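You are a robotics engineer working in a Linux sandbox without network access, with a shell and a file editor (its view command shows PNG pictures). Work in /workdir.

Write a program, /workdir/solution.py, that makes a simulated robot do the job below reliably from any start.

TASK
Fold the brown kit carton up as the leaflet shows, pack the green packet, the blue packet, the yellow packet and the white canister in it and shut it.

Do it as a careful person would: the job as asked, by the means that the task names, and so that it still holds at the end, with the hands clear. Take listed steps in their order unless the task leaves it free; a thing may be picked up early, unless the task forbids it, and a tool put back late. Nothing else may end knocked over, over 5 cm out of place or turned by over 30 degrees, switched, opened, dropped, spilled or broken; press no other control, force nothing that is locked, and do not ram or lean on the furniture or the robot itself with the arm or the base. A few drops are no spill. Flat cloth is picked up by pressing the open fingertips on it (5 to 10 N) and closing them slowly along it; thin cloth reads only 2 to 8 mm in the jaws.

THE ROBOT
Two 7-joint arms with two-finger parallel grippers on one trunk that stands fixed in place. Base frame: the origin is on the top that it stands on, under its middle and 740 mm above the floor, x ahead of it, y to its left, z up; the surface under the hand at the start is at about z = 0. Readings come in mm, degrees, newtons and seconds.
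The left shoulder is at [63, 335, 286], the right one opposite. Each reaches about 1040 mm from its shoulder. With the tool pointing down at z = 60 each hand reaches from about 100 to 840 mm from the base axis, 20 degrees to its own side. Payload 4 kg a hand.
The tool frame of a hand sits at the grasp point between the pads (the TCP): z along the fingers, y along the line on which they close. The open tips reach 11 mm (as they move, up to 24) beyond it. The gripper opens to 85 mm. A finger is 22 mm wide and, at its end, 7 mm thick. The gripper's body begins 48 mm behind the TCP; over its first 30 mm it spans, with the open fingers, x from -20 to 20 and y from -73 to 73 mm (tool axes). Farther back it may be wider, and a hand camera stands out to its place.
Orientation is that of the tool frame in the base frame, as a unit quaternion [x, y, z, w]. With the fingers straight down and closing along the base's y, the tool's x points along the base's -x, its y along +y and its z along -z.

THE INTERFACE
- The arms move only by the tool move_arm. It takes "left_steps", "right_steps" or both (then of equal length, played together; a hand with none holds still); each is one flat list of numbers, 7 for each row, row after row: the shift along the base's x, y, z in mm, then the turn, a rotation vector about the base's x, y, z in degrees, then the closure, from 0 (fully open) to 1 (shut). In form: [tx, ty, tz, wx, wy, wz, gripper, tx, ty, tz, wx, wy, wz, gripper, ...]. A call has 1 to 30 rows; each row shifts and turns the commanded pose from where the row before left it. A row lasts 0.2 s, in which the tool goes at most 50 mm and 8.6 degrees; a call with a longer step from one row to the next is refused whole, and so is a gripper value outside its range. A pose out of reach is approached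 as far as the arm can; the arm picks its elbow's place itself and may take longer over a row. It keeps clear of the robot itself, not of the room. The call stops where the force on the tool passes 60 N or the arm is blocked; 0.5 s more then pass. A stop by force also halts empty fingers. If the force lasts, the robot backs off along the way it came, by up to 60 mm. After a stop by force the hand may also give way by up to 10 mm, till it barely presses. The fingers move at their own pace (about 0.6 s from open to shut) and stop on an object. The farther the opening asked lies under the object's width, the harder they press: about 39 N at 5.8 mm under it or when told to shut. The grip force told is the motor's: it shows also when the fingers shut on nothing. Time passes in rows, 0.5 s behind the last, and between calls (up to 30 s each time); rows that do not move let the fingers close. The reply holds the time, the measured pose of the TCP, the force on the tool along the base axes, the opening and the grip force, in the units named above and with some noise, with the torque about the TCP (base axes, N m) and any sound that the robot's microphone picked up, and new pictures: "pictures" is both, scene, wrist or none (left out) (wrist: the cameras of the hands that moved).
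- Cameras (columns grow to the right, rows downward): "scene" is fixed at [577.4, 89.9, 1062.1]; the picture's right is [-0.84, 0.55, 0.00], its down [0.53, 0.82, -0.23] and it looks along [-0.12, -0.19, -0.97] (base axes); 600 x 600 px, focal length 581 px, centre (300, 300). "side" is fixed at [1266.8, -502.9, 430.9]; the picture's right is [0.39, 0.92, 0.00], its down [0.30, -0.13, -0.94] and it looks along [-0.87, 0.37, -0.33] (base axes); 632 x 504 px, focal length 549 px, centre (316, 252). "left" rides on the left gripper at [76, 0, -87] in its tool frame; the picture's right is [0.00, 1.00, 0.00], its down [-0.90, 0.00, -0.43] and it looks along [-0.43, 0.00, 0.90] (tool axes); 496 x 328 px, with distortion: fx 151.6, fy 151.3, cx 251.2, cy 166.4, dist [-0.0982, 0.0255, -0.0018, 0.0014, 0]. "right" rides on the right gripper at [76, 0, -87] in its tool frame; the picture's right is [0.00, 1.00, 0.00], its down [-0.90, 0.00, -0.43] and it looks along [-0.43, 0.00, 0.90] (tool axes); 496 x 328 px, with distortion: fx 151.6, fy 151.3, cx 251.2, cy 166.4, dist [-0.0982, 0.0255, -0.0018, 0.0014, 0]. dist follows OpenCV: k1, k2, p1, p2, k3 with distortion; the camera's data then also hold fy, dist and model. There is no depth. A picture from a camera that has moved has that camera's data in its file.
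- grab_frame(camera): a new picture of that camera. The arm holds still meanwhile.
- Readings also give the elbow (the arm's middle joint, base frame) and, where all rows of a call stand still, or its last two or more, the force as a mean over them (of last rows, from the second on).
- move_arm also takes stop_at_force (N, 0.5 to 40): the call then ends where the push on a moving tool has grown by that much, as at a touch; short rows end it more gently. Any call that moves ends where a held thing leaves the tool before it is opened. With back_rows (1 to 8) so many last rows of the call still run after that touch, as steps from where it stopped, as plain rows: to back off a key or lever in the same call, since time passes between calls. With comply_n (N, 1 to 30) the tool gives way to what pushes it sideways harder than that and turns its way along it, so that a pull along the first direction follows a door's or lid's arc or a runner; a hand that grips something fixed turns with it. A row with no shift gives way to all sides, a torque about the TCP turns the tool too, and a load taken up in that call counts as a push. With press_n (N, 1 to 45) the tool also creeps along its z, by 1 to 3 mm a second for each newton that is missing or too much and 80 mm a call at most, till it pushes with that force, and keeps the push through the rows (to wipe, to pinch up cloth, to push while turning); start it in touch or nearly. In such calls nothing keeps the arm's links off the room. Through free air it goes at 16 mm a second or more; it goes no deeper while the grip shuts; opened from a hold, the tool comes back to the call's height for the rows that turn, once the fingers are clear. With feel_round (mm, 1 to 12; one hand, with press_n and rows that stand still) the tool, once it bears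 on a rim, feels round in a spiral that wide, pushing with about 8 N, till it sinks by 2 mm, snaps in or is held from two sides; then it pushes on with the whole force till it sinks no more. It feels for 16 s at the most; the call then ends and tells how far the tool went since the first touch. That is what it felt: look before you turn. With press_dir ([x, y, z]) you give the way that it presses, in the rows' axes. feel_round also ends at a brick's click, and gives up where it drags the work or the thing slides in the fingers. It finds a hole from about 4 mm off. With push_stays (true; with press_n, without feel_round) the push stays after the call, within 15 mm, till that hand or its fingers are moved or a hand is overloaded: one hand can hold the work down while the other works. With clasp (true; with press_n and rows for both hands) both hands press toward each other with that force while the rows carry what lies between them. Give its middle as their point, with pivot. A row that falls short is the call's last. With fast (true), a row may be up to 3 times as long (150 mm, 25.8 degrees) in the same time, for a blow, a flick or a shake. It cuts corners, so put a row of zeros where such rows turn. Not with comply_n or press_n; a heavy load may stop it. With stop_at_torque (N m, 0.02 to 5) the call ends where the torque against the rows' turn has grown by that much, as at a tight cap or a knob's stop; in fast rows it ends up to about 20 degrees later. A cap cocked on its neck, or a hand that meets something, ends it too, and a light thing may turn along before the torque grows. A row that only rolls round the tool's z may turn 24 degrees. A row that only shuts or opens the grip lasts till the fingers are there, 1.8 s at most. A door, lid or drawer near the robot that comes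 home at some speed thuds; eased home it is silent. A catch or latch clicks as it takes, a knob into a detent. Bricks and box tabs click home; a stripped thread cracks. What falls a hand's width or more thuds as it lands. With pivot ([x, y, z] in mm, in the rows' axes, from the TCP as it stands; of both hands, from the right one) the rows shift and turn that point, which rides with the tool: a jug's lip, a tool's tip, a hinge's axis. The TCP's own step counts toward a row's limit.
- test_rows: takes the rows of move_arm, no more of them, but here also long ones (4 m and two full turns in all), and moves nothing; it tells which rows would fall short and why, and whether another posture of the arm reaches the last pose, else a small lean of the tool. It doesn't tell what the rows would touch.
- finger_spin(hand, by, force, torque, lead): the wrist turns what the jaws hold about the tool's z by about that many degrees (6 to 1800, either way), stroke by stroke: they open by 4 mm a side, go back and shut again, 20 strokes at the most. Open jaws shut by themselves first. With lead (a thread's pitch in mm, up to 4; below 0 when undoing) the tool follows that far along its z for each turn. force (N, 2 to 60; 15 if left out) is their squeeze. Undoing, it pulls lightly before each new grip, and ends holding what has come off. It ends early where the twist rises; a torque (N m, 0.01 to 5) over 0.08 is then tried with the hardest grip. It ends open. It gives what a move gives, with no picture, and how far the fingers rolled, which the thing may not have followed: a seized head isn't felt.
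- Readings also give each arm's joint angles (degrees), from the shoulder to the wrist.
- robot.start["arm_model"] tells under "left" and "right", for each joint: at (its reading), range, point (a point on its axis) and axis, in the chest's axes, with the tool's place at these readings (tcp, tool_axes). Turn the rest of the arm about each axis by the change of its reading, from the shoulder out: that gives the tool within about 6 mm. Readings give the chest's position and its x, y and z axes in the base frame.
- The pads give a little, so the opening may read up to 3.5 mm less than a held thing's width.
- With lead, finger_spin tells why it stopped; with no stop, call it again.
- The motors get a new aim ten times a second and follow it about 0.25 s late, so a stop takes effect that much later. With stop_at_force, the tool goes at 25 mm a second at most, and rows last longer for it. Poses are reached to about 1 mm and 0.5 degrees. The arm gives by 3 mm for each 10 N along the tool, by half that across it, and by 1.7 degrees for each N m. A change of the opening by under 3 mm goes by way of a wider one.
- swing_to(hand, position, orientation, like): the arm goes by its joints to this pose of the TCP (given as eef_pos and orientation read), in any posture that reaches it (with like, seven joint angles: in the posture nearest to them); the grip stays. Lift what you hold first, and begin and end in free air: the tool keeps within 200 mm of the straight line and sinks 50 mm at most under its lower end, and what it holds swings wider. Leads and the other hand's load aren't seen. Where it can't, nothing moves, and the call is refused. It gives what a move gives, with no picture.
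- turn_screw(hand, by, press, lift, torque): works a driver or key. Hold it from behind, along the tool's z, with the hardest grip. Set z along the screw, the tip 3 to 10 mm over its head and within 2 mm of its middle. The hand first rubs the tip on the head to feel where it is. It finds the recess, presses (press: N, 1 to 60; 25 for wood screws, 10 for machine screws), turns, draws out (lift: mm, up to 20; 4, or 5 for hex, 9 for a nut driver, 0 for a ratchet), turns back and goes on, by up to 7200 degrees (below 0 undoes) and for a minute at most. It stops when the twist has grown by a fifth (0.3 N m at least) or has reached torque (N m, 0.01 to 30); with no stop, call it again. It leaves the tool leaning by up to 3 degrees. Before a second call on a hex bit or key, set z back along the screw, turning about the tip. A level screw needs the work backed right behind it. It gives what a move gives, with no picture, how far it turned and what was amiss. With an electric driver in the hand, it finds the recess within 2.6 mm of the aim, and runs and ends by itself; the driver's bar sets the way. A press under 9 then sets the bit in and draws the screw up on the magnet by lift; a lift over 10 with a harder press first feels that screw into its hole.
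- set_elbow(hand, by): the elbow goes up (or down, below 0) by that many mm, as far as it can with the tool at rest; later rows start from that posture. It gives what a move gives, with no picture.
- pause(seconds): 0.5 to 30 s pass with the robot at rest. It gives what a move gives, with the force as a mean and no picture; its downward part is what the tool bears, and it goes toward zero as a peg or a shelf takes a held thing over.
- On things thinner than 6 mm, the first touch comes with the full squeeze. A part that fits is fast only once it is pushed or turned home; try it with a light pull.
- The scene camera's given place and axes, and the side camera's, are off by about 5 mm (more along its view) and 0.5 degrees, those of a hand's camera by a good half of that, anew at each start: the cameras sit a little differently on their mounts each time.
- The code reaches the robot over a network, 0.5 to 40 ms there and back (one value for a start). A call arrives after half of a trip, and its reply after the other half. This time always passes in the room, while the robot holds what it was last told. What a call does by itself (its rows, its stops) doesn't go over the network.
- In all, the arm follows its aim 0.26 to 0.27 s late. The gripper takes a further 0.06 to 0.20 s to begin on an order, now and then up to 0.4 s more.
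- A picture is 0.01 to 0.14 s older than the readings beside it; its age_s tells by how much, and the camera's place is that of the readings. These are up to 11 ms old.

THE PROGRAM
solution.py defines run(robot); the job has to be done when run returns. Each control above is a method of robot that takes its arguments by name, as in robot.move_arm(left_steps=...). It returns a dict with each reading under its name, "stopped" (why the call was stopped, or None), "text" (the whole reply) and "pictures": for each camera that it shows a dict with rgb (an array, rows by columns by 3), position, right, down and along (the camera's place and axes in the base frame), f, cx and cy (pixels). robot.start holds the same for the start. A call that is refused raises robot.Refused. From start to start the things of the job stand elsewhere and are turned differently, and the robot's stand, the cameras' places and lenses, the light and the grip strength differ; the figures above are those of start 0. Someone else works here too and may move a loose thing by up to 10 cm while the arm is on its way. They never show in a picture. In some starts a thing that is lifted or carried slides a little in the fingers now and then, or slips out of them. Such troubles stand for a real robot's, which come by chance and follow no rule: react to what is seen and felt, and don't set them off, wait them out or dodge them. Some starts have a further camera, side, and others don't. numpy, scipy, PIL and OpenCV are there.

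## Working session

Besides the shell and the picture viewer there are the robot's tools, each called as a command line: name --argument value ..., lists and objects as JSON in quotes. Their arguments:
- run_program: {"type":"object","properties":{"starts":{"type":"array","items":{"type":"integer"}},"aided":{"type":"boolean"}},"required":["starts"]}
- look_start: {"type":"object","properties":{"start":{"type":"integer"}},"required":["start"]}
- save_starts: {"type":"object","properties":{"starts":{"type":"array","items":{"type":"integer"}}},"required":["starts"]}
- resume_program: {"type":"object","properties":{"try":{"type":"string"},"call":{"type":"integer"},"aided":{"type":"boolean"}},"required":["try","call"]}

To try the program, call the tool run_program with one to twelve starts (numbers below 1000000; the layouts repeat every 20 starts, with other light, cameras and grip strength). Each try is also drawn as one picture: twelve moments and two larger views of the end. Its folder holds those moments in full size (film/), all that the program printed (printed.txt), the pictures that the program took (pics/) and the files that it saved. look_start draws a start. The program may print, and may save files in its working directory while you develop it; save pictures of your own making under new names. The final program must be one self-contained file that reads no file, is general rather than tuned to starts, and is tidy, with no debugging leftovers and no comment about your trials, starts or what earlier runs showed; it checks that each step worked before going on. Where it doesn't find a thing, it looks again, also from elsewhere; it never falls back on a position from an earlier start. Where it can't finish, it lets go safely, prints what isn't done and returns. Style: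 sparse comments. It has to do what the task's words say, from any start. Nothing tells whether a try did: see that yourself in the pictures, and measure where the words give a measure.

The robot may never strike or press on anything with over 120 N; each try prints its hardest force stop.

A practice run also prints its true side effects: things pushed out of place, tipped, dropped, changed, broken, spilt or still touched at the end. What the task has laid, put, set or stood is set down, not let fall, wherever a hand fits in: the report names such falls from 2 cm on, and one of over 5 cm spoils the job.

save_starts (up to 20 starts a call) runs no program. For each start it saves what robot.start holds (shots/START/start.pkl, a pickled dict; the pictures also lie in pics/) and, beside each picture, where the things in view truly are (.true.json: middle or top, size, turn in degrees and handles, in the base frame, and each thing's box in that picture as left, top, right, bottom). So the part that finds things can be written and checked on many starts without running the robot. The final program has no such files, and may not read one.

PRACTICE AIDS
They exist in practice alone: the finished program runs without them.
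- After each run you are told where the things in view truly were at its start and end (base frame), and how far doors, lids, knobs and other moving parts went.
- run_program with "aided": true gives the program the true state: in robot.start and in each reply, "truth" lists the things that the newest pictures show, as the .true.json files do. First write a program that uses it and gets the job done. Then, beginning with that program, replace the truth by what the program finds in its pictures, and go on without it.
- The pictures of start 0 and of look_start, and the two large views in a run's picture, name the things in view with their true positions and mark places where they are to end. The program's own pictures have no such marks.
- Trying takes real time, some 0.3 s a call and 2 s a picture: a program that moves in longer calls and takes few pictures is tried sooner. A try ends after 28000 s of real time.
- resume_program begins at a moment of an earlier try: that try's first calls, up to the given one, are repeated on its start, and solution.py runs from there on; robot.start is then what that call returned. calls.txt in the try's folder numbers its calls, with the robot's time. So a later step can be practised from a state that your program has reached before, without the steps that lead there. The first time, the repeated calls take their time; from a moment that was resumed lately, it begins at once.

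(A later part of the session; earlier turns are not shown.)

run_program --starts '[700,701,702,703,704,705,706,707,708,709,710,711]'

```text
start 700: the program ran to its end; ended at 1178 s after 598 calls; force stops 0; side effects: none; picture: runs/069_start700/film.png
truly, at the start (base frame, mm): brown kit carton middle [366.0, -76.0, 2.0], turned 119.0 degrees; green packet middle [631.0, -161.0, 9.0], turned -58.0 degrees; brown kit carton inside top [365.0, -77.0, 3.0], turned 119.0 degrees; blue packet middle [534.0, -259.0, 9.0], turned -150.0 degrees; yellow packet middle [137.0, 8.0, 9.0], turned -48.0 degrees; white canister middle [191.0, 129.0, 9.0], turned -45.0 degrees; carton leaflet middle [444.0, -523.0, 133.0], turned 140.0 degrees; brown kit carton right front ear middle [396.0, 73.0, 2.0], turned to -0.0 degrees (shut 90.0, open 0.0); brown kit carton inner wall middle [499.0, -3.0, 2.0], turned to -0.0 degrees (shut 90.0, open 0.0); brown kit carton wall top middle [475.0, -16.0, 2.0], turned to -0.0 degrees (shut 90.0, open 0.0); brown kit carton front wall middle [451.0, -30.0, 2.0], turned to -0.0 degrees (shut 90.0, open 0.0); brown kit carton left side middle [422.0, -178.0, 2.0], turned to 0.0 degrees (shut 90.0, open 0.0); brown kit carton left back ear middle [338.0, -224.0, 2.0], turned to 0.0 degrees (shut 90.0, open 0.0); brown kit carton right side middle [310.0, 26.0, 2.0], turned to 0.0 degrees (shut 90.0, open 0.0); brown kit carton left front ear middle [508.0, -131.0, 2.0], turned to -0.0 degrees (shut 90.0, open 0.0); brown kit carton left lid wing middle [251.0, -260.0, 2.0], turned to 0.0 degrees (shut 90.0, open 0.0)
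truly, at the end (base frame, mm): carton leaflet middle [444.0, -523.0, 133.0], turned 140.0 degrees
truly, parts that move: brown kit carton right front ear turns from 90 (shut) to 0 (open) degrees: -0 at the start, -18 to 153.5 on the way, 89.6 at the end; brown kit carton inner wall turns from 90 (shut) to 0 (open) degrees: -0 at the start, -0.8 to 108.3 on the way, 91.3 at the end; brown kit carton wall top turns from 90 (shut) to 0 (open) degrees: -0 at the start, -0 to 98.1 on the way, 87.9 at the end; brown kit carton front wall turns from 90 (shut) to 0 (open) degrees: -0 at the start, -0 to 91 on the way, 89.4 at the end; brown kit carton left side turns from 90 (shut) to 0 (open) degrees: 0 at the start, 0 to 141 on the way, 89.2 at the end; brown kit carton left back ear turns from 90 (shut) to 0 (open) degrees: 0 at the start, -13.3 to 152.7 on the way, 89.4 at the end; brown kit carton right side turns from 90 (shut) to 0 (open) degrees: 0 at the start, 0 to 142.5 on the way, 89.3 at the end; brown kit carton left front ear turns from 90 (shut) to 0 (open) degrees: -0 at the start, -13.4 to 153.3 on the way, 89.6 at the end
Setback: the jaws did not get the blue packet alone
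The carton is folded, packed and shut.

start 701: the program ran to its end; ended at 1179 s after 576 calls; force stops 0; side effects: none; picture: runs/069_start701/film.png
truly, at the start (base frame, mm): brown kit carton middle [340.0, -9.0, 2.0], turned 149.0 degrees; green packet middle [499.0, -160.0, 9.0], turned 100.0 degrees; brown kit carton inside top [339.0, -10.0, 3.0], turned 149.0 degrees; blue packet middle [413.0, -251.0, 9.0], turned 84.0 degrees; yellow packet middle [169.0, 115.0, 9.0], turned 28.0 degrees; white canister middle [66.0, 56.0, 9.0], turned 82.0 degrees; brown kit carton inner wall middle [419.0, 121.0, 2.0], turned to -0.0 degrees (shut 90.0, open 0.0); brown kit carton wall top middle [405.0, 97.0, 2.0], turned to -0.0 degrees (shut 90.0, open 0.0); brown kit carton front wall middle [390.0, 74.0, 2.0], turned to -0.0 degrees (shut 90.0, open 0.0); brown kit carton left back ear middle [389.0, -151.0, 2.0], turned to 0.0 degrees (shut 90.0, open 0.0); brown kit carton left front ear middle [490.0, 14.0, 2.0], turned to -0.0 degrees (shut 90.0, open 0.0); brown kit carton left lid wing middle [331.0, -226.0, 2.0], turned to 0.0 degrees (shut 90.0, open 0.0); brown kit carton left side middle [439.0, -69.0, 2.0], turned to 0.0 degrees (shut 90.0, open 0.0); brown kit carton right front ear middle [292.0, 135.0, 2.0], turned to -0.0 degrees (shut 90.0, open 0.0); carton leaflet middle [424.0, -530.0, 133.0], turned 145.0 degrees; brown kit carton right side middle [241.0, 52.0, 2.0], turned to 0.0 degrees (shut 90.0, open 0.0)
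truly, at the end (base frame, mm): brown kit carton middle [339.0, -194.0, 2.0], turned -31.0 degrees; carton leaflet middle [424.0, -530.0, 133.0], turned 145.0 degrees; brown kit carton wall top middle [304.0, -253.0, 51.0], turned to 86.1 degrees (shut 90.0, open 0.0)
truly, parts that move: brown kit carton inner wall turns from 90 (shut) to 0 (open) degrees: -0 at the start, -0.6 to 107.6 on the way, 93.1 at the end; brown kit carton wall top turns from 90 (shut) to 0 (open) degrees: -0 at the start, -0.1 to 94 on the way, 86.1 at the end; brown kit carton front wall turns from 90 (shut) to 0 (open) degrees: -0 at the start, -0 to 92.1 on the way, 89.4 at the end; brown kit carton left back ear turns from 90 (shut) to 0 (open) degrees: 0 at the start, -10 to 151.2 on the way, 89.4 at the end; brown kit carton left front ear turns from 90 (shut) to 0 (open) degrees: -0 at the start, -10 to 155.3 on the way, 89.6 at the end; brown kit carton left lid wing turns from 90 (shut) to 0 (open) degrees: 0 at the start, 0 to 148.1 on the way, 87.8 at the end; brown kit carton left side turns from 90 (shut) to 0 (open) degrees: 0 at the start, 0 to 139.4 on the way, 89.1 at the end; brown kit carton right front ear turns from 90 (shut) to 0 (open) degrees: -0 at the start, -16.9 to 156.1 on the way, 89.6 at the end
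The carton is folded, packed and shut.

start 702: the program ran to its end; ended at 1187 s after 592 calls; force stops 0; side effects: none; picture: runs/069_start702/film.png
truly, at the start (base frame, mm): brown kit carton middle [309.0, -87.0, 2.0], turned 148.0 degrees; green packet middle [452.0, -313.0, 9.0], turned -57.0 degrees; brown kit carton inside top [309.0, -89.0, 3.0], turned 148.0 degrees; blue packet middle [507.0, -225.0, 9.0], turned 122.0 degrees; yellow packet middle [103.0, -10.0, 9.0], turned 89.0 degrees; white canister middle [46.0, 105.0, 9.0], turned 161.0 degrees; carton leaflet middle [411.0, -635.0, 133.0], turned 141.0 degrees; brown kit carton wall top middle [375.0, 18.0, 2.0], turned to -0.0 degrees (shut 90.0, open 0.0); brown kit carton front wall middle [360.0, -6.0, 2.0], turned to -0.0 degrees (shut 90.0, open 0.0); brown kit carton inner wall middle [390.0, 41.0, 2.0], turned to -0.0 degrees (shut 90.0, open 0.0); brown kit carton left front ear middle [459.0, -66.0, 2.0], turned to -0.0 degrees (shut 90.0, open 0.0); brown kit carton right front ear middle [263.0, 57.0, 2.0], turned to -0.0 degrees (shut 90.0, open 0.0); brown kit carton left lid wing middle [298.0, -305.0, 2.0], turned to 0.0 degrees (shut 90.0, open 0.0); brown kit carton left back ear middle [357.0, -230.0, 2.0], turned to 0.0 degrees (shut 90.0, open 0.0); brown kit carton left side middle [408.0, -149.0, 2.0], turned to 0.0 degrees (shut 90.0, open 0.0); brown kit carton right side middle [211.0, -26.0, 2.0], turned to 0.0 degrees (shut 90.0, open 0.0)
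truly, at the end (base frame, mm): brown kit carton inside top [307.0, -225.0, 3.0], turned -29.0 degrees; carton leaflet middle [411.0, -635.0, 133.0], turned 141.0 degrees; brown kit carton wall top middle [273.0, -286.0, 51.0], turned to 89.8 degrees (shut 90.0, open 0.0); brown kit carton front wall middle [271.0, -289.0, 26.0], turned to 89.4 degrees (shut 90.0, open 0.0); brown kit carton inner wall middle [275.0, -283.0, 26.0], turned to 89.4 degrees (shut 90.0, open 0.0); brown kit carton right lid wing middle [385.0, -266.0, 31.0], turned to 87.8 degrees (shut 90.0, open 0.0); brown kit carton right side middle [386.0, -272.0, 26.0], turned to 89.4 degrees (shut 90.0, open 0.0)
truly, parts that move: brown kit carton wall top turns from 90 (shut) to 0 (open) degrees: -0 at the start, -0 to 97.8 on the way, 89.8 at the end; brown kit carton front wall turns from 90 (shut) to 0 (open) degrees: -0 at the start, -0 to 91.9 on the way, 89.4 at the end; brown kit carton inner wall turns from 90 (shut) to 0 (open) degrees: -0 at the start, -0.8 to 108.2 on the way, 89.4 at the end; brown kit carton left front ear turns from 90 (shut) to 0 (open) degrees: -0 at the start, -9.7 to 153.9 on the way, 89.6 at the end; brown kit carton right front ear turns from 90 (shut) to 0 (open) degrees: -0 at the start, -13.7 to 153 on the way, 89.6 at the end; brown kit carton left lid wing turns from 90 (shut) to 0 (open) degrees: 0 at the start, 0 to 146.2 on the way, 87.8 at the end; brown kit carton left back ear turns from 90 (shut) to 0 (open) degrees: 0 at the start, -9.7 to 153.2 on the way, 89.4 at the end; brown kit carton left side turns from 90 (shut) to 0 (open) degrees: 0 at the start, 0 to 139.2 on the way, 89.5 at the end
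The carton is folded, packed and shut.

start 703: the program ran to its end; ended at 1384 s after 693 calls; force stops 0; side effects: none; picture: runs/069_start703/film.png
truly, at the start (base frame, mm): brown kit carton middle [258.0, -338.0, 2.0], turned 62.0 degrees; green packet middle [325.0, -636.0, 9.0], turned -26.0 degrees; brown kit carton inside top [257.0, -337.0, 3.0], turned 62.0 degrees; blue packet middle [169.0, -624.0, 9.0], turned 34.0 degrees; yellow packet middle [324.0, -75.0, 9.0], turned -63.0 degrees; white canister middle [308.0, -170.0, 9.0], turned -74.0 degrees; brown kit carton left front ear middle [289.0, -486.0, 2.0], turned to -0.0 degrees (shut 90.0, open 0.0); brown kit carton right side middle [314.0, -236.0, 2.0], turned to 0.0 degrees (shut 90.0, open 0.0); brown kit carton right back ear middle [230.0, -190.0, 2.0], turned to 0.0 degrees (shut 90.0, open 0.0); brown kit carton inner wall middle [392.0, -410.0, 2.0], turned to -0.0 degrees (shut 90.0, open 0.0); brown kit carton wall top middle [368.0, -397.0, 2.0], turned to -0.0 degrees (shut 90.0, open 0.0); brown kit carton right front ear middle [399.0, -282.0, 2.0], turned to -0.0 degrees (shut 90.0, open 0.0); brown kit carton front wall middle [343.0, -384.0, 2.0], turned to -0.0 degrees (shut 90.0, open 0.0); brown kit carton right lid wing middle [141.0, -154.0, 2.0], turned to 0.0 degrees (shut 90.0, open 0.0); brown kit carton left side middle [203.0, -440.0, 2.0], turned to 0.0 degrees (shut 90.0, open 0.0); brown kit carton back wall middle [174.0, -292.0, 2.0], turned to -0.0 degrees (shut 90.0, open 0.0)
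truly, at the end (base frame, mm): brown kit carton inside top [413.0, 70.0, 3.0], turned 180.0 degrees
truly, parts that move: brown kit carton left front ear turns from 90 (shut) to 0 (open) degrees: -0 at the start, -13 to 153.2 on the way, 89.6 at the end; brown kit carton right side turns from 90 (shut) to 0 (open) degrees: 0 at the start, 0 to 140.8 on the way, 89.2 at the end; brown kit carton right back ear turns from 90 (shut) to 0 (open) degrees: 0 at the start, -13.1 to 152.7 on the way, 89.4 at the end; brown kit carton inner wall turns from 90 (shut) to 0 (open) degrees: -0 at the start, -0.7 to 110.9 on the way, 91.5 at the end; brown kit carton wall top turns from 90 (shut) to 0 (open) degrees: -0 at the start, -0 to 97.7 on the way, 87.7 at the end; brown kit carton right front ear turns from 90 (shut) to 0 (open) degrees: -0 at the start, -13.1 to 152.4 on the way, 89.6 at the end; brown kit carton front wall turns from 90 (shut) to 0 (open) degrees: -0 at the start, -0.1 to 91.9 on the way, 89.4 at the end; brown kit carton right lid wing turns from 90 (shut) to 0 (open) degrees: 0 at the start, 0 to 149 on the way, 87.8 at the end
The carton is folded, packed and shut.

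start 704: the program ran to its end; ended at 1376 s after 720 calls; force stops 0; side effects: none; picture: runs/069_start704/film.png
truly, at the start (base frame, mm): brown kit carton middle [237.0, -229.0, 2.0], turned 59.0 degrees; green packet middle [311.0, -458.0, 9.0], turned -121.0 degrees; brown kit carton inside top [236.0, -228.0, 3.0], turned 59.0 degrees; blue packet middle [176.0, -436.0, 9.0], turned -70.0 degrees; yellow packet middle [297.0, -19.0, 9.0], turned 155.0 degrees; white canister middle [273.0, 42.0, 9.0], turned 87.0 degrees; brown kit carton right front ear middle [380.0, -180.0, 2.0], turned to -0.0 degrees (shut 90.0, open 0.0); brown kit carton right side middle [297.0, -130.0, 2.0], turned to 0.0 degrees (shut 90.0, open 0.0); brown kit carton left front ear middle [261.0, -379.0, 2.0], turned to -0.0 degrees (shut 90.0, open 0.0); brown kit carton inner wall middle [367.0, -307.0, 2.0], turned to -0.0 degrees (shut 90.0, open 0.0); brown kit carton wall top middle [344.0, -293.0, 2.0], turned to -0.0 degrees (shut 90.0, open 0.0)
truly, at the end (base frame, mm): brown kit carton wall top middle [267.0, 289.0, 50.0], turned to 91.7 degrees (shut 90.0, open 0.0); brown kit carton front wall middle [265.0, 292.0, 26.0], turned to 89.4 degrees (shut 90.0, open 0.0); brown kit carton inner wall middle [268.0, 286.0, 26.0], turned to 87.5 degrees (shut 90.0, open 0.0); brown kit carton left side middle [380.0, 276.0, 26.0], turned to 89.6 degrees (shut 90.0, open 0.0)
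truly, parts that move: brown kit carton right front ear turns from 90 (shut) to 0 (open) degrees: -0 at the start, -14.4 to 152.4 on the way, 89.6 at the end; brown kit carton right side turns from 90 (shut) to 0 (open) degrees: 0 at the start, 0 to 141.5 on the way, 89.6 at the end; brown kit carton left front ear turns from 90 (shut) to 0 (open) degrees: -0 at the start, -11.9 to 152.8 on the way, 89.6 at the end; brown kit carton inner wall turns from 90 (shut) to 0 (open) degrees: -0 at the start, -1.2 to 101.6 on the way, 87.5 at the end; brown kit carton wall top turns from 90 (shut) to 0 (open) degrees: -0 at the start, -0.9 to 96.5 on the way, 91.7 at the end; brown kit carton front wall turns from 90 (shut) to 0 (open) degrees: -0 at the start, -0 to 92 on the way, 89.4 at the end; brown kit carton back wall turns from 90 (shut) to 0 (open) degrees: -0 at the start, -2.5 to 90.5 on the way, 87.5 at the end; brown kit carton left back ear turns from 90 (shut) to 0 (open) degrees: 0 at the start, -11.9 to 153.3 on the way, 89.4 at the end
Setback: the jaws did not get the white canister alone
The carton is folded, packed and shut.

start 705: the program ran to its end; ended at 1282 s after 654 calls; force stops 0; side effects: none; picture: runs/069_start705/film.png
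truly, at the start (base frame, mm): brown kit carton middle [388.0, -31.0, 2.0], turned 125.0 degrees; green packet middle [617.0, -205.0, 9.0], turned -68.0 degrees; brown kit carton inside top [387.0, -32.0, 3.0], turned 125.0 degrees; blue packet middle [517.0, -229.0, 9.0], turned 106.0 degrees; yellow packet middle [218.0, 76.0, 9.0], turned 153.0 degrees; white canister middle [260.0, 126.0, 9.0], turned 79.0 degrees; brown kit carton right front ear middle [402.0, 120.0, 2.0], turned to -0.0 degrees (shut 90.0, open 0.0); brown kit carton inner wall middle [513.0, 55.0, 2.0], turned to -0.0 degrees (shut 90.0, open 0.0); brown kit carton wall top middle [491.0, 39.0, 2.0], turned to -0.0 degrees (shut 90.0, open 0.0); brown kit carton front wall middle [468.0, 24.0, 2.0], turned to -0.0 degrees (shut 90.0, open 0.0); brown kit carton right side middle [322.0, 64.0, 2.0], turned to 0.0 degrees (shut 90.0, open 0.0); carton leaflet middle [493.0, -473.0, 133.0], turned 145.0 degrees; brown kit carton left back ear middle [376.0, -181.0, 2.0], turned to 0.0 degrees (shut 90.0, open 0.0); brown kit carton left side middle [455.0, -127.0, 2.0], turned to 0.0 degrees (shut 90.0, open 0.0); brown kit carton right back ear middle [244.0, 10.0, 2.0], turned to 0.0 degrees (shut 90.0, open 0.0); brown kit carton left lid wing middle [292.0, -226.0, 2.0], turned to 0.0 degrees (shut 90.0, open 0.0)
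truly, at the end (base frame, mm): brown kit carton middle [409.0, -151.0, 2.0], turned -15.0 degrees; brown kit carton inside top [410.0, -149.0, 3.0], turned -15.0 degrees; carton leaflet middle [493.0, -473.0, 133.0], turned 145.0 degrees
truly, parts that move: brown kit carton right front ear turns from 90 (shut) to 0 (open) degrees: -0 at the start, -17.8 to 153.8 on the way, 89.6 at the end; brown kit carton inner wall turns from 90 (shut) to 0 (open) degrees: -0 at the start, -0.7 to 107.6 on the way, 92.2 at the end; brown kit carton wall top turns from 90 (shut) to 0 (open) degrees: -0 at the start, -0.1 to 97 on the way, 87 at the end; brown kit carton front wall turns from 90 (shut) to 0 (open) degrees: -0 at the start, -0 to 91.9 on the way, 89.4 at the end; brown kit carton right side turns from 90 (shut) to 0 (open) degrees: 0 at the start, 0 to 142.5 on the way, 89.2 at the end; brown kit carton left back ear turns from 90 (shut) to 0 (open) degrees: 0 at the start, -10.4 to 153 on the way, 89.4 at the end; brown kit carton left side turns from 90 (shut) to 0 (open) degrees: 0 at the start, 0 to 139.5 on the way, 89.1 at the end; brown kit carton right back ear turns from 90 (shut) to 0 (open) degrees: 0 at the start, -17.8 to 151.3 on the way, 89.4 at the end
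The carton is folded, packed and shut.

start 706: the program ran to its end; ended at 1221 s after 590 calls; force stops 0; side effects: none; picture: runs/069_start706/film.png
truly, at the start (base frame, mm): brown kit carton middle [297.0, 15.0, 2.0], turned 109.0 degrees; green packet middle [456.0, -156.0, 9.0], turned -123.0 degrees; brown kit carton inside top [296.0, 15.0, 3.0], turned 109.0 degrees; blue packet middle [533.0, -280.0, 9.0], turned -40.0 degrees; yellow packet middle [183.0, 273.0, 9.0], turned 96.0 degrees; white canister middle [53.0, 113.0, 9.0], turned -24.0 degrees; brown kit carton right front ear middle [352.0, 156.0, 2.0], turned to -0.0 degrees (shut 90.0, open 0.0); brown kit carton inner wall middle [441.0, 63.0, 2.0], turned to -0.0 degrees (shut 90.0, open 0.0); brown kit carton wall top middle [415.0, 55.0, 2.0], turned to -0.0 degrees (shut 90.0, open 0.0); brown kit carton front wall middle [388.0, 46.0, 2.0], turned to -0.0 degrees (shut 90.0, open 0.0); brown kit carton right side middle [260.0, 125.0, 2.0], turned to 0.0 degrees (shut 90.0, open 0.0); brown kit carton left side middle [334.0, -95.0, 2.0], turned to 0.0 degrees (shut 90.0, open 0.0); brown kit carton left front ear middle [427.0, -64.0, 2.0], turned to -0.0 degrees (shut 90.0, open 0.0); carton leaflet middle [406.0, -489.0, 133.0], turned 140.0 degrees; brown kit carton left back ear middle [243.0, -125.0, 2.0], turned to 0.0 degrees (shut 90.0, open 0.0); brown kit carton left lid wing middle [150.0, -146.0, 2.0], turned to 0.0 degrees (shut 90.0, open 0.0)
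truly, at the end (base frame, mm): brown kit carton inside top [303.0, 146.0, 3.0], turned -135.0 degrees; carton leaflet middle [406.0, -489.0, 133.0], turned 140.0 degrees
truly, parts that move: brown kit carton right front ear turns from 90 (shut) to 0 (open) degrees: -0 at the start, -14 to 152.4 on the way, 89.6 at the end; brown kit carton inner wall turns from 90 (shut) to 0 (open) degrees: -0 at the start, -0.9 to 108.1 on the way, 92 at the end; brown kit carton wall top turns from 90 (shut) to 0 (open) degrees: -0 at the start, -0.1 to 97.3 on the way, 87.2 at the end; brown kit carton front wall turns from 90 (shut) to 0 (open) degrees: -0 at the start, -0 to 90.5 on the way, 89.4 at the end; brown kit carton right side turns from 90 (shut) to 0 (open) degrees: 0 at the start, 0 to 141.3 on the way, 89.2 at the end; brown kit carton left side turns from 90 (shut) to 0 (open) degrees: 0 at the start, 0 to 141 on the way, 89.3 at the end; brown kit carton left front ear turns from 90 (shut) to 0 (open) degrees: -0 at the start, -13.5 to 152.2 on the way, 89.6 at the end; brown kit carton left back ear turns from 90 (shut) to 0 (open) degrees: 0 at the start, -13.4 to 151.8 on the way, 89.4 at the end
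Setback: the jaws did not get the green packet alone
The carton is folded, packed and shut.

start 707: the program ran to its end; ended at 1155 s after 549 calls; force stops 0; side effects: none; picture: runs/069_start707/film.png
truly, at the start (base frame, mm): brown kit carton middle [297.0, 30.0, 2.0], turned 99.0 degrees; green packet middle [519.0, -215.0, 9.0], turned 43.0 degrees; brown kit carton inside top [295.0, 29.0, 3.0], turned 99.0 degrees; blue packet middle [426.0, -195.0, 9.0], turned 167.0 degrees; yellow packet middle [24.0, 166.0, 9.0], turned -107.0 degrees; white canister middle [162.0, 194.0, 9.0], turned 119.0 degrees; brown kit carton right front ear middle [376.0, 159.0, 2.0], turned to -0.0 degrees (shut 90.0, open 0.0); brown kit carton left front ear middle [410.0, -70.0, 2.0], turned to -0.0 degrees (shut 90.0, open 0.0); brown kit carton inner wall middle [446.0, 52.0, 2.0], turned to -0.0 degrees (shut 90.0, open 0.0); brown kit carton wall top middle [419.0, 48.0, 2.0], turned to -0.0 degrees (shut 90.0, open 0.0); brown kit carton left side middle [314.0, -85.0, 2.0], turned to 0.0 degrees (shut 90.0, open 0.0); brown kit carton front wall middle [392.0, 44.0, 2.0], turned to -0.0 degrees (shut 90.0, open 0.0); brown kit carton right side middle [279.0, 144.0, 2.0], turned to 0.0 degrees (shut 90.0, open 0.0); carton leaflet middle [393.0, -473.0, 133.0], turned 145.0 degrees; brown kit carton left back ear middle [219.0, -100.0, 2.0], turned to 0.0 degrees (shut 90.0, open 0.0); brown kit carton right back ear middle [185.0, 130.0, 2.0], turned to 0.0 degrees (shut 90.0, open 0.0)
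truly, at the end (base frame, mm): brown kit carton inside top [300.0, 153.0, 3.0], turned -137.0 degrees; carton leaflet middle [393.0, -473.0, 133.0], turned 145.0 degrees
truly, parts that move: brown kit carton right front ear turns from 90 (shut) to 0 (open) degrees: -0 at the start, -13.8 to 153.3 on the way, 89.6 at the end; brown kit carton left front ear turns from 90 (shut) to 0 (open) degrees: -0 at the start, -23.2 to 152.8 on the way, 89.6 at the end; brown kit carton inner wall turns from 90 (shut) to 0 (open) degrees: -0 at the start, -0.6 to 107.3 on the way, 91.1 at the end; brown kit carton wall top turns from 90 (shut) to 0 (open) degrees: -0 at the start, -0.1 to 97.9 on the way, 88.2 at the end; brown kit carton left side turns from 90 (shut) to 0 (open) degrees: 0 at the start, 0 to 144.4 on the way, 89.4 at the end; brown kit carton front wall turns from 90 (shut) to 0 (open) degrees: -0 at the start, -0 to 91 on the way, 89.4 at the end; brown kit carton right side turns from 90 (shut) to 0 (open) degrees: 0 at the start, 0 to 141.2 on the way, 89.3 at the end; brown kit carton left back ear turns from 90 (shut) to 0 (open) degrees: 0 at the start, -23.2 to 152.1 on the way, 89.4 at the end
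The carton is folded, packed and shut.

start 708: the program ran to its end; ended at 1121 s after 571 calls; force stops 0; side effects: none; picture: runs/069_start708/film.png
truly, at the start (base frame, mm): brown kit carton middle [346.0, -87.0, 2.0], turned 154.0 degrees; green packet middle [596.0, -289.0, 9.0], turned -178.0 degrees; brown kit carton inside top [346.0, -89.0, 3.0], turned 154.0 degrees; blue packet middle [491.0, -235.0, 9.0], turned 179.0 degrees; yellow packet middle [187.0, 56.0, 9.0], turned -107.0 degrees; white canister middle [236.0, 234.0, 9.0], turned 126.0 degrees; brown kit carton inner wall middle [413.0, 49.0, 2.0], turned to -0.0 degrees (shut 90.0, open 0.0); brown kit carton wall top middle [401.0, 24.0, 2.0], turned to -0.0 degrees (shut 90.0, open 0.0); brown kit carton front wall middle [389.0, -1.0, 2.0], turned to -0.0 degrees (shut 90.0, open 0.0); brown kit carton left front ear middle [494.0, -51.0, 2.0], turned to -0.0 degrees (shut 90.0, open 0.0); carton leaflet middle [478.0, -550.0, 133.0], turned 151.0 degrees; brown kit carton right front ear middle [285.0, 51.0, 2.0], turned to -0.0 degrees (shut 90.0, open 0.0); brown kit carton left side middle [451.0, -139.0, 2.0], turned to 0.0 degrees (shut 90.0, open 0.0); brown kit carton right side middle [242.0, -36.0, 2.0], turned to 0.0 degrees (shut 90.0, open 0.0); brown kit carton left lid wing middle [357.0, -305.0, 2.0], turned to 0.0 degrees (shut 90.0, open 0.0); brown kit carton left back ear middle [408.0, -224.0, 2.0], turned to 0.0 degrees (shut 90.0, open 0.0)
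truly, at the end (base frame, mm): carton leaflet middle [478.0, -550.0, 133.0], turned 151.0 degrees; brown kit carton wall top middle [302.0, -293.0, 51.0], turned to 89.8 degrees (shut 90.0, open 0.0); brown kit carton front wall middle [300.0, -295.0, 26.0], turned to 89.4 degrees (shut 90.0, open 0.0); brown kit carton inner wall middle [304.0, -289.0, 26.0], turned to 89.4 degrees (shut 90.0, open 0.0)
truly, parts that move: brown kit carton inner wall turns from 90 (shut) to 0 (open) degrees: -0 at the start, -0.8 to 110.5 on the way, 89.4 at the end; brown kit carton wall top turns from 90 (shut) to 0 (open) degrees: -0 at the start, -0 to 98 on the way, 89.8 at the end; brown kit carton front wall turns from 90 (shut) to 0 (open) degrees: -0 at the start, -0 to 92.2 on the way, 89.4 at the end; brown kit carton left front ear turns from 90 (shut) to 0 (open) degrees: -0 at the start, -11.1 to 153.4 on the way, 89.6 at the end; brown kit carton right front ear turns from 90 (shut) to 0 (open) degrees: -0 at the start, -18.7 to 154 on the way, 89.6 at the end; brown kit carton left side turns from 90 (shut) to 0 (open) degrees: 0 at the start, 0 to 139.9 on the way, 89.5 at the end; brown kit carton right side turns from 90 (shut) to 0 (open) degrees: 0 at the start, 0 to 142.8 on the way, 89.4 at the end; brown kit carton left lid wing turns from 90 (shut) to 0 (open) degrees: 0 at the start, 0 to 147.5 on the way, 87.8 at the end
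Setback: the jaws did not get the green packet alone
The carton is folded, packed and shut.

start 709: the program ran to its end; ended at 1267 s after 653 calls; force stops 0; side effects: none; picture: runs/069_start709/film.png
truly, at the start (base frame, mm): brown kit carton middle [360.0, -290.0, 2.0], turned 54.0 degrees; green packet middle [288.0, -477.0, 9.0], turned 46.0 degrees; brown kit carton inside top [359.0, -289.0, 3.0], turned 54.0 degrees; blue packet middle [336.0, -653.0, 9.0], turned -40.0 degrees; yellow packet middle [392.0, -20.0, 9.0], turned -35.0 degrees; white canister middle [326.0, -39.0, 9.0], turned 170.0 degrees; brown kit carton left front ear middle [371.0, -441.0, 2.0], turned to -0.0 degrees (shut 90.0, open 0.0); brown kit carton right side middle [429.0, -196.0, 2.0], turned to 0.0 degrees (shut 90.0, open 0.0); brown kit carton right front ear middle [507.0, -254.0, 2.0], turned to -0.0 degrees (shut 90.0, open 0.0); brown kit carton right back ear middle [351.0, -140.0, 2.0], turned to 0.0 degrees (shut 90.0, open 0.0); brown kit carton inner wall middle [483.0, -379.0, 2.0], turned to -0.0 degrees (shut 90.0, open 0.0); brown kit carton wall top middle [461.0, -363.0, 2.0], turned to -0.0 degrees (shut 90.0, open 0.0); brown kit carton left side middle [292.0, -384.0, 2.0], turned to 0.0 degrees (shut 90.0, open 0.0); brown kit carton front wall middle [438.0, -347.0, 2.0], turned to -0.0 degrees (shut 90.0, open 0.0); carton leaflet middle [72.0, -752.0, 133.0], turned 104.0 degrees; brown kit carton right lid wing middle [268.0, -93.0, 2.0], turned to 0.0 degrees (shut 90.0, open 0.0)
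truly, at the end (base frame, mm): brown kit carton middle [409.0, -146.0, 2.0], turned -16.0 degrees; carton leaflet middle [72.0, -752.0, 133.0], turned 104.0 degrees
truly, parts that move: brown kit carton left front ear turns from 90 (shut) to 0 (open) degrees: -0 at the start, -19.5 to 153.6 on the way, 89.6 at the end; brown kit carton right side turns from 90 (shut) to 0 (open) degrees: 0 at the start, 0 to 139.8 on the way, 89.6 at the end; brown kit carton right front ear turns from 90 (shut) to 0 (open) degrees: -0 at the start, -10.9 to 152.8 on the way, 89.6 at the end; brown kit carton right back ear turns from 90 (shut) to 0 (open) degrees: 0 at the start, -10.9 to 151.3 on the way, 89.4 at the end; brown kit carton inner wall turns from 90 (shut) to 0 (open) degrees: -0 at the start, -0.6 to 107.1 on the way, 87.7 at the end; brown kit carton wall top turns from 90 (shut) to 0 (open) degrees: -0 at the start, -0 to 97 on the way, 91.5 at the end; brown kit carton left side turns from 90 (shut) to 0 (open) degrees: 0 at the start, 0 to 143.1 on the way, 89.6 at the end; brown kit carton front wall turns from 90 (shut) to 0 (open) degrees: -0 at the start, -0.1 to 91.3 on the way, 89.4 at the end
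Setback: the jaws did not get the yellow packet alone
Setback: the yellow packet slipped out
The carton is folded, packed and shut.

start 710: the program ran to its end; ended at 1356 s after 654 calls; force stops 0; side effects: none; picture: runs/069_start710/film.png
truly, at the start (base frame, mm): brown kit carton middle [252.0, -12.0, 2.0], turned -96.0 degrees; green packet middle [184.0, 211.0, 9.0], turned -64.0 degrees; brown kit carton inside top [254.0, -12.0, 3.0], turned -96.0 degrees; blue packet middle [295.0, 233.0, 9.0], turned -148.0 degrees; yellow packet middle [165.0, -237.0, 9.0], turned -78.0 degrees; white canister middle [256.0, -218.0, 9.0], turned 127.0 degrees; brown kit carton left lid wing middle [452.0, 74.0, 2.0], turned to 0.0 degrees (shut 90.0, open 0.0); brown kit carton left back ear middle [359.0, 94.0, 2.0], turned to 0.0 degrees (shut 90.0, open 0.0); carton leaflet middle [488.0, 373.0, 133.0], turned -80.0 degrees; brown kit carton left side middle [263.0, 103.0, 2.0], turned to 0.0 degrees (shut 90.0, open 0.0); brown kit carton lid middle [439.0, -30.0, 2.0], turned to -0.0 degrees (shut 90.0, open 0.0); brown kit carton back wall middle [348.0, -22.0, 2.0], turned to -0.0 degrees (shut 90.0, open 0.0); brown kit carton right lid wing middle [431.0, -136.0, 2.0], turned to 0.0 degrees (shut 90.0, open 0.0); brown kit carton lid flap middle [525.0, -39.0, 2.0], turned to 0.0 degrees (shut 90.0, open 0.0); brown kit carton right back ear middle [336.0, -137.0, 2.0], turned to 0.0 degrees (shut 90.0, open 0.0); brown kit carton left front ear middle [166.0, 113.0, 2.0], turned to -0.0 degrees (shut 90.0, open 0.0)
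truly, at the end (base frame, mm): brown kit carton middle [526.0, -11.0, 2.0], turned 164.0 degrees; carton leaflet middle [488.0, 373.0, 133.0], turned -80.0 degrees
truly, parts that move: brown kit carton left lid wing turns from 90 (shut) to 0 (open) degrees: 0 at the start, 0 to 148.7 on the way, 87.7 at the end; brown kit carton left back ear turns from 90 (shut) to 0 (open) degrees: 0 at the start, -14.6 to 151.2 on the way, 89.4 at the end; brown kit carton left side turns from 90 (shut) to 0 (open) degrees: 0 at the start, 0 to 141.6 on the way, 89.3 at the end; brown kit carton lid turns from 90 (shut) to 0 (open) degrees: -0 at the start, -1 to 92.8 on the way, 92.8 at the end; brown kit carton back wall turns from 90 (shut) to 0 (open) degrees: -0 at the start, -0.1 to 90.5 on the way, 87.4 at the end; brown kit carton right lid wing turns from 90 (shut) to 0 (open) degrees: 0 at the start, 0 to 149.4 on the way, 87.7 at the end; brown kit carton lid flap turns from 90 (shut) to 0 (open) degrees: 0 at the start, 0 to 100 on the way, 86.8 at the end; brown kit carton right back ear turns from 90 (shut) to 0 (open) degrees: 0 at the start, -11.9 to 151.9 on the way, 89.4 at the end
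Setback: the white canister slipped out
Setback: swing_to was refused: it found no way there; nothing moved
The carton is folded, packed and shut.

start 711: the program ran to its end; ended at 1314 s after 637 calls; force stops 0; side effects: none; picture: runs/069_start711/film.png
truly, at the start (base frame, mm): brown kit carton middle [223.0, 7.0, 2.0], turned -86.0 degrees; green packet middle [125.0, 209.0, 9.0], turned -167.0 degrees; brown kit carton inside top [225.0, 7.0, 3.0], turned -86.0 degrees; blue packet middle [221.0, 277.0, 9.0], turned 52.0 degrees; yellow packet middle [151.0, -233.0, 9.0], turned -96.0 degrees; white canister middle [338.0, -179.0, 9.0], turned -158.0 degrees; brown kit carton right lid wing middle [420.0, -86.0, 2.0], turned to 0.0 degrees (shut 90.0, open 0.0); brown kit carton right back ear middle [326.0, -102.0, 2.0], turned to 0.0 degrees (shut 90.0, open 0.0); carton leaflet middle [437.0, 409.0, 133.0], turned -81.0 degrees; brown kit carton left lid wing middle [406.0, 125.0, 2.0], turned to 0.0 degrees (shut 90.0, open 0.0); brown kit carton lid middle [410.0, 19.0, 2.0], turned to -0.0 degrees (shut 90.0, open 0.0); brown kit carton left back ear middle [311.0, 129.0, 2.0], turned to 0.0 degrees (shut 90.0, open 0.0); brown kit carton lid flap middle [496.0, 25.0, 2.0], turned to 0.0 degrees (shut 90.0, open 0.0); brown kit carton right side middle [230.0, -109.0, 2.0], turned to 0.0 degrees (shut 90.0, open 0.0); brown kit carton back wall middle [319.0, 13.0, 2.0], turned to -0.0 degrees (shut 90.0, open 0.0); brown kit carton left side middle [216.0, 123.0, 2.0], turned to 0.0 degrees (shut 90.0, open 0.0)
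truly, at the end (base frame, mm): brown kit carton middle [529.0, -17.0, 2.0], turned 165.0 degrees; carton leaflet middle [437.0, 409.0, 133.0], turned -81.0 degrees
truly, parts that move: brown kit carton right lid wing turns from 90 (shut) to 0 (open) degrees: 0 at the start, 0 to 146.6 on the way, 87.7 at the end; brown kit carton right back ear turns from 90 (shut) to 0 (open) degrees: 0 at the start, -12.6 to 152.8 on the way, 89.4 at the end; brown kit carton left lid wing turns from 90 (shut) to 0 (open) degrees: 0 at the start, 0 to 146.9 on the way, 87.7 at the end; brown kit carton lid turns from 90 (shut) to 0 (open) degrees: -0 at the start, -0.3 to 92.7 on the way, 92.7 at the end; brown kit carton left back ear turns from 90 (shut) to 0 (open) degrees: 0 at the start, -16.1 to 154.6 on the way, 89.4 at the end; brown kit carton lid flap turns from 90 (shut) to 0 (open) degrees: 0 at the start, 0 to 101.8 on the way, 86.9 at the end; brown kit carton right side turns from 90 (shut) to 0 (open) degrees: 0 at the start, 0 to 140.6 on the way, 89.3 at the end; brown kit carton back wall turns from 90 (shut) to 0 (open) degrees: -0 at the start, -0.1 to 90.5 on the way, 87.4 at the end
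Setback: the jaws did not get the white canister alone
The carton is folded, packed and shut.
```

```bash
cd /workdir && cp solution.py tmp/final_069.py && cat dev/sheet.py && ls runs/069_start700 && ls runs/069_start700/pics | tail -12 && python3 dev/sheet.py 69
```

```text
"""sheet.py RUN: for each start the carton packed (scene) and shut (scene + best other camera)."""
import sys,glob,json,os,re,numpy as np,cv2
from PIL import Image,ImageDraw,ImageOps
def cam(f): return json.load(open(f[:-4]+'.json'))
def proj(c,p):
    d=np.array(p,float)-c['position']; l=np.array([d@c['right'],d@c['down'],d@c['along']])
    if l[2]<10: return None,1
    x,y=l[:2]/l[2]; r2=x*x+y*y; k=c.get('dist',[0]*5); s=1+k[0]*r2+k[1]*r2*r2
    return np.array([x*s*c['f']+c['cx'],y*s*c['f']+c['cy']]),c['f']/np.linalg.norm(l)
def centre(f):
    a=np.array(Image.open(f).convert('RGB')).astype(float); b=a/np.median(a.reshape(-1,3),0); b/=b.sum(2,keepdims=True)+1e-6
    m=((b[...,0]-b[...,2]>0.13)&(a.mean(2)>25)).astype(np.uint8); m=cv2.morphologyEx(m,cv2.MORPH_OPEN,np.ones((5,5)))
    n,l,st,ce=cv2.connectedComponentsWithStats(m); i=1+st[1:,4].argmax(); c=cam(f)
    r=np.array(c['along'])+np.array(c['right'])*(ce[i][0]-c['cx'])/c['f']+np.array(c['down'])*(ce[i][1]-c['cy'])/c['f']
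    return np.array(c['position'])+r*(45-c['position'][2])/r[2]
def crop(f,p,half,S):
    uv,s=proj(cam(f),p)
    if uv is None: return Image.new('RGB',(S,S))
    h=half*s; im=Image.open(f).convert('RGB').crop([int(v) for v in (*(uv-h),*(uv+h))]).resize((S,S),Image.LANCZOS)
    return ImageOps.autocontrast(im,preserve_tone=True)
ds=sorted(glob.glob(f'/workdir/runs/{int(sys.argv[1]):03d}_start*')); ds=[d for d in ds if len(sys.argv)<3 or d.split('start')[-1] in sys.argv[2:]]
S=250; W=Image.new('RGB',(S*6,S*((len(ds)+1)//2)))
for k,d in enumerate(ds):
    fs=sorted(glob.glob(d+'/pics/*.png'),key=lambda f:int(os.path.basename(f).split('_')[0])); sc=[f for f in fs if 'scene' in f]
    p=centre(sc[-1]); wr=[f for f in fs if re.search('left|right',os.path.basename(f))]
    over=[f for f in wr if np.linalg.norm(np.array(cam(f)['position'])[:2]-p[:2])<140 and cam(f)['position'][2]<260 and cam(f)['along'][2]<-0.6 and int(os.path.basename(f)[:-4].split('_')[0])<int(os.path.basename(sc[-3]).split('_')[0])-1]
    last=[f for f in fs[-4:] if 'scene' not in f]
    def good(f):
        uv,s=proj(cam(f),p); w,h=Image.open(f).size
        return s if uv is not None and 20<uv[0]<w-20 and 20<uv[1]<h*(1 if 'side' in f else .7)-10 else 0
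    ims=[crop(over[-1] if over else sc[-3],p-(0,0,35),125,S),crop(sc[-1],p,130,S),crop(max(last,key=good),p-(0,0,15),135,S)]
    for i,im in enumerate(ims): W.paste(im,(S*(3*(k%2)+i),S*(k//2)))
    ImageDraw.Draw(W).text((S*3*(k%2)+3,S*(k//2)+3),d.split('start')[-1],fill=(255,255,0))
W.save('/workdir/tmp/m.png')
calls.txt
film
film.png
pics
printed.txt
solution.py
601_left.json
601_left.png
602_side.json
602_side.png
625_scene.json
625_scene.png
626_right.json
626_right.png
627_left.json
627_left.png
628_side.json
628_side.png
```

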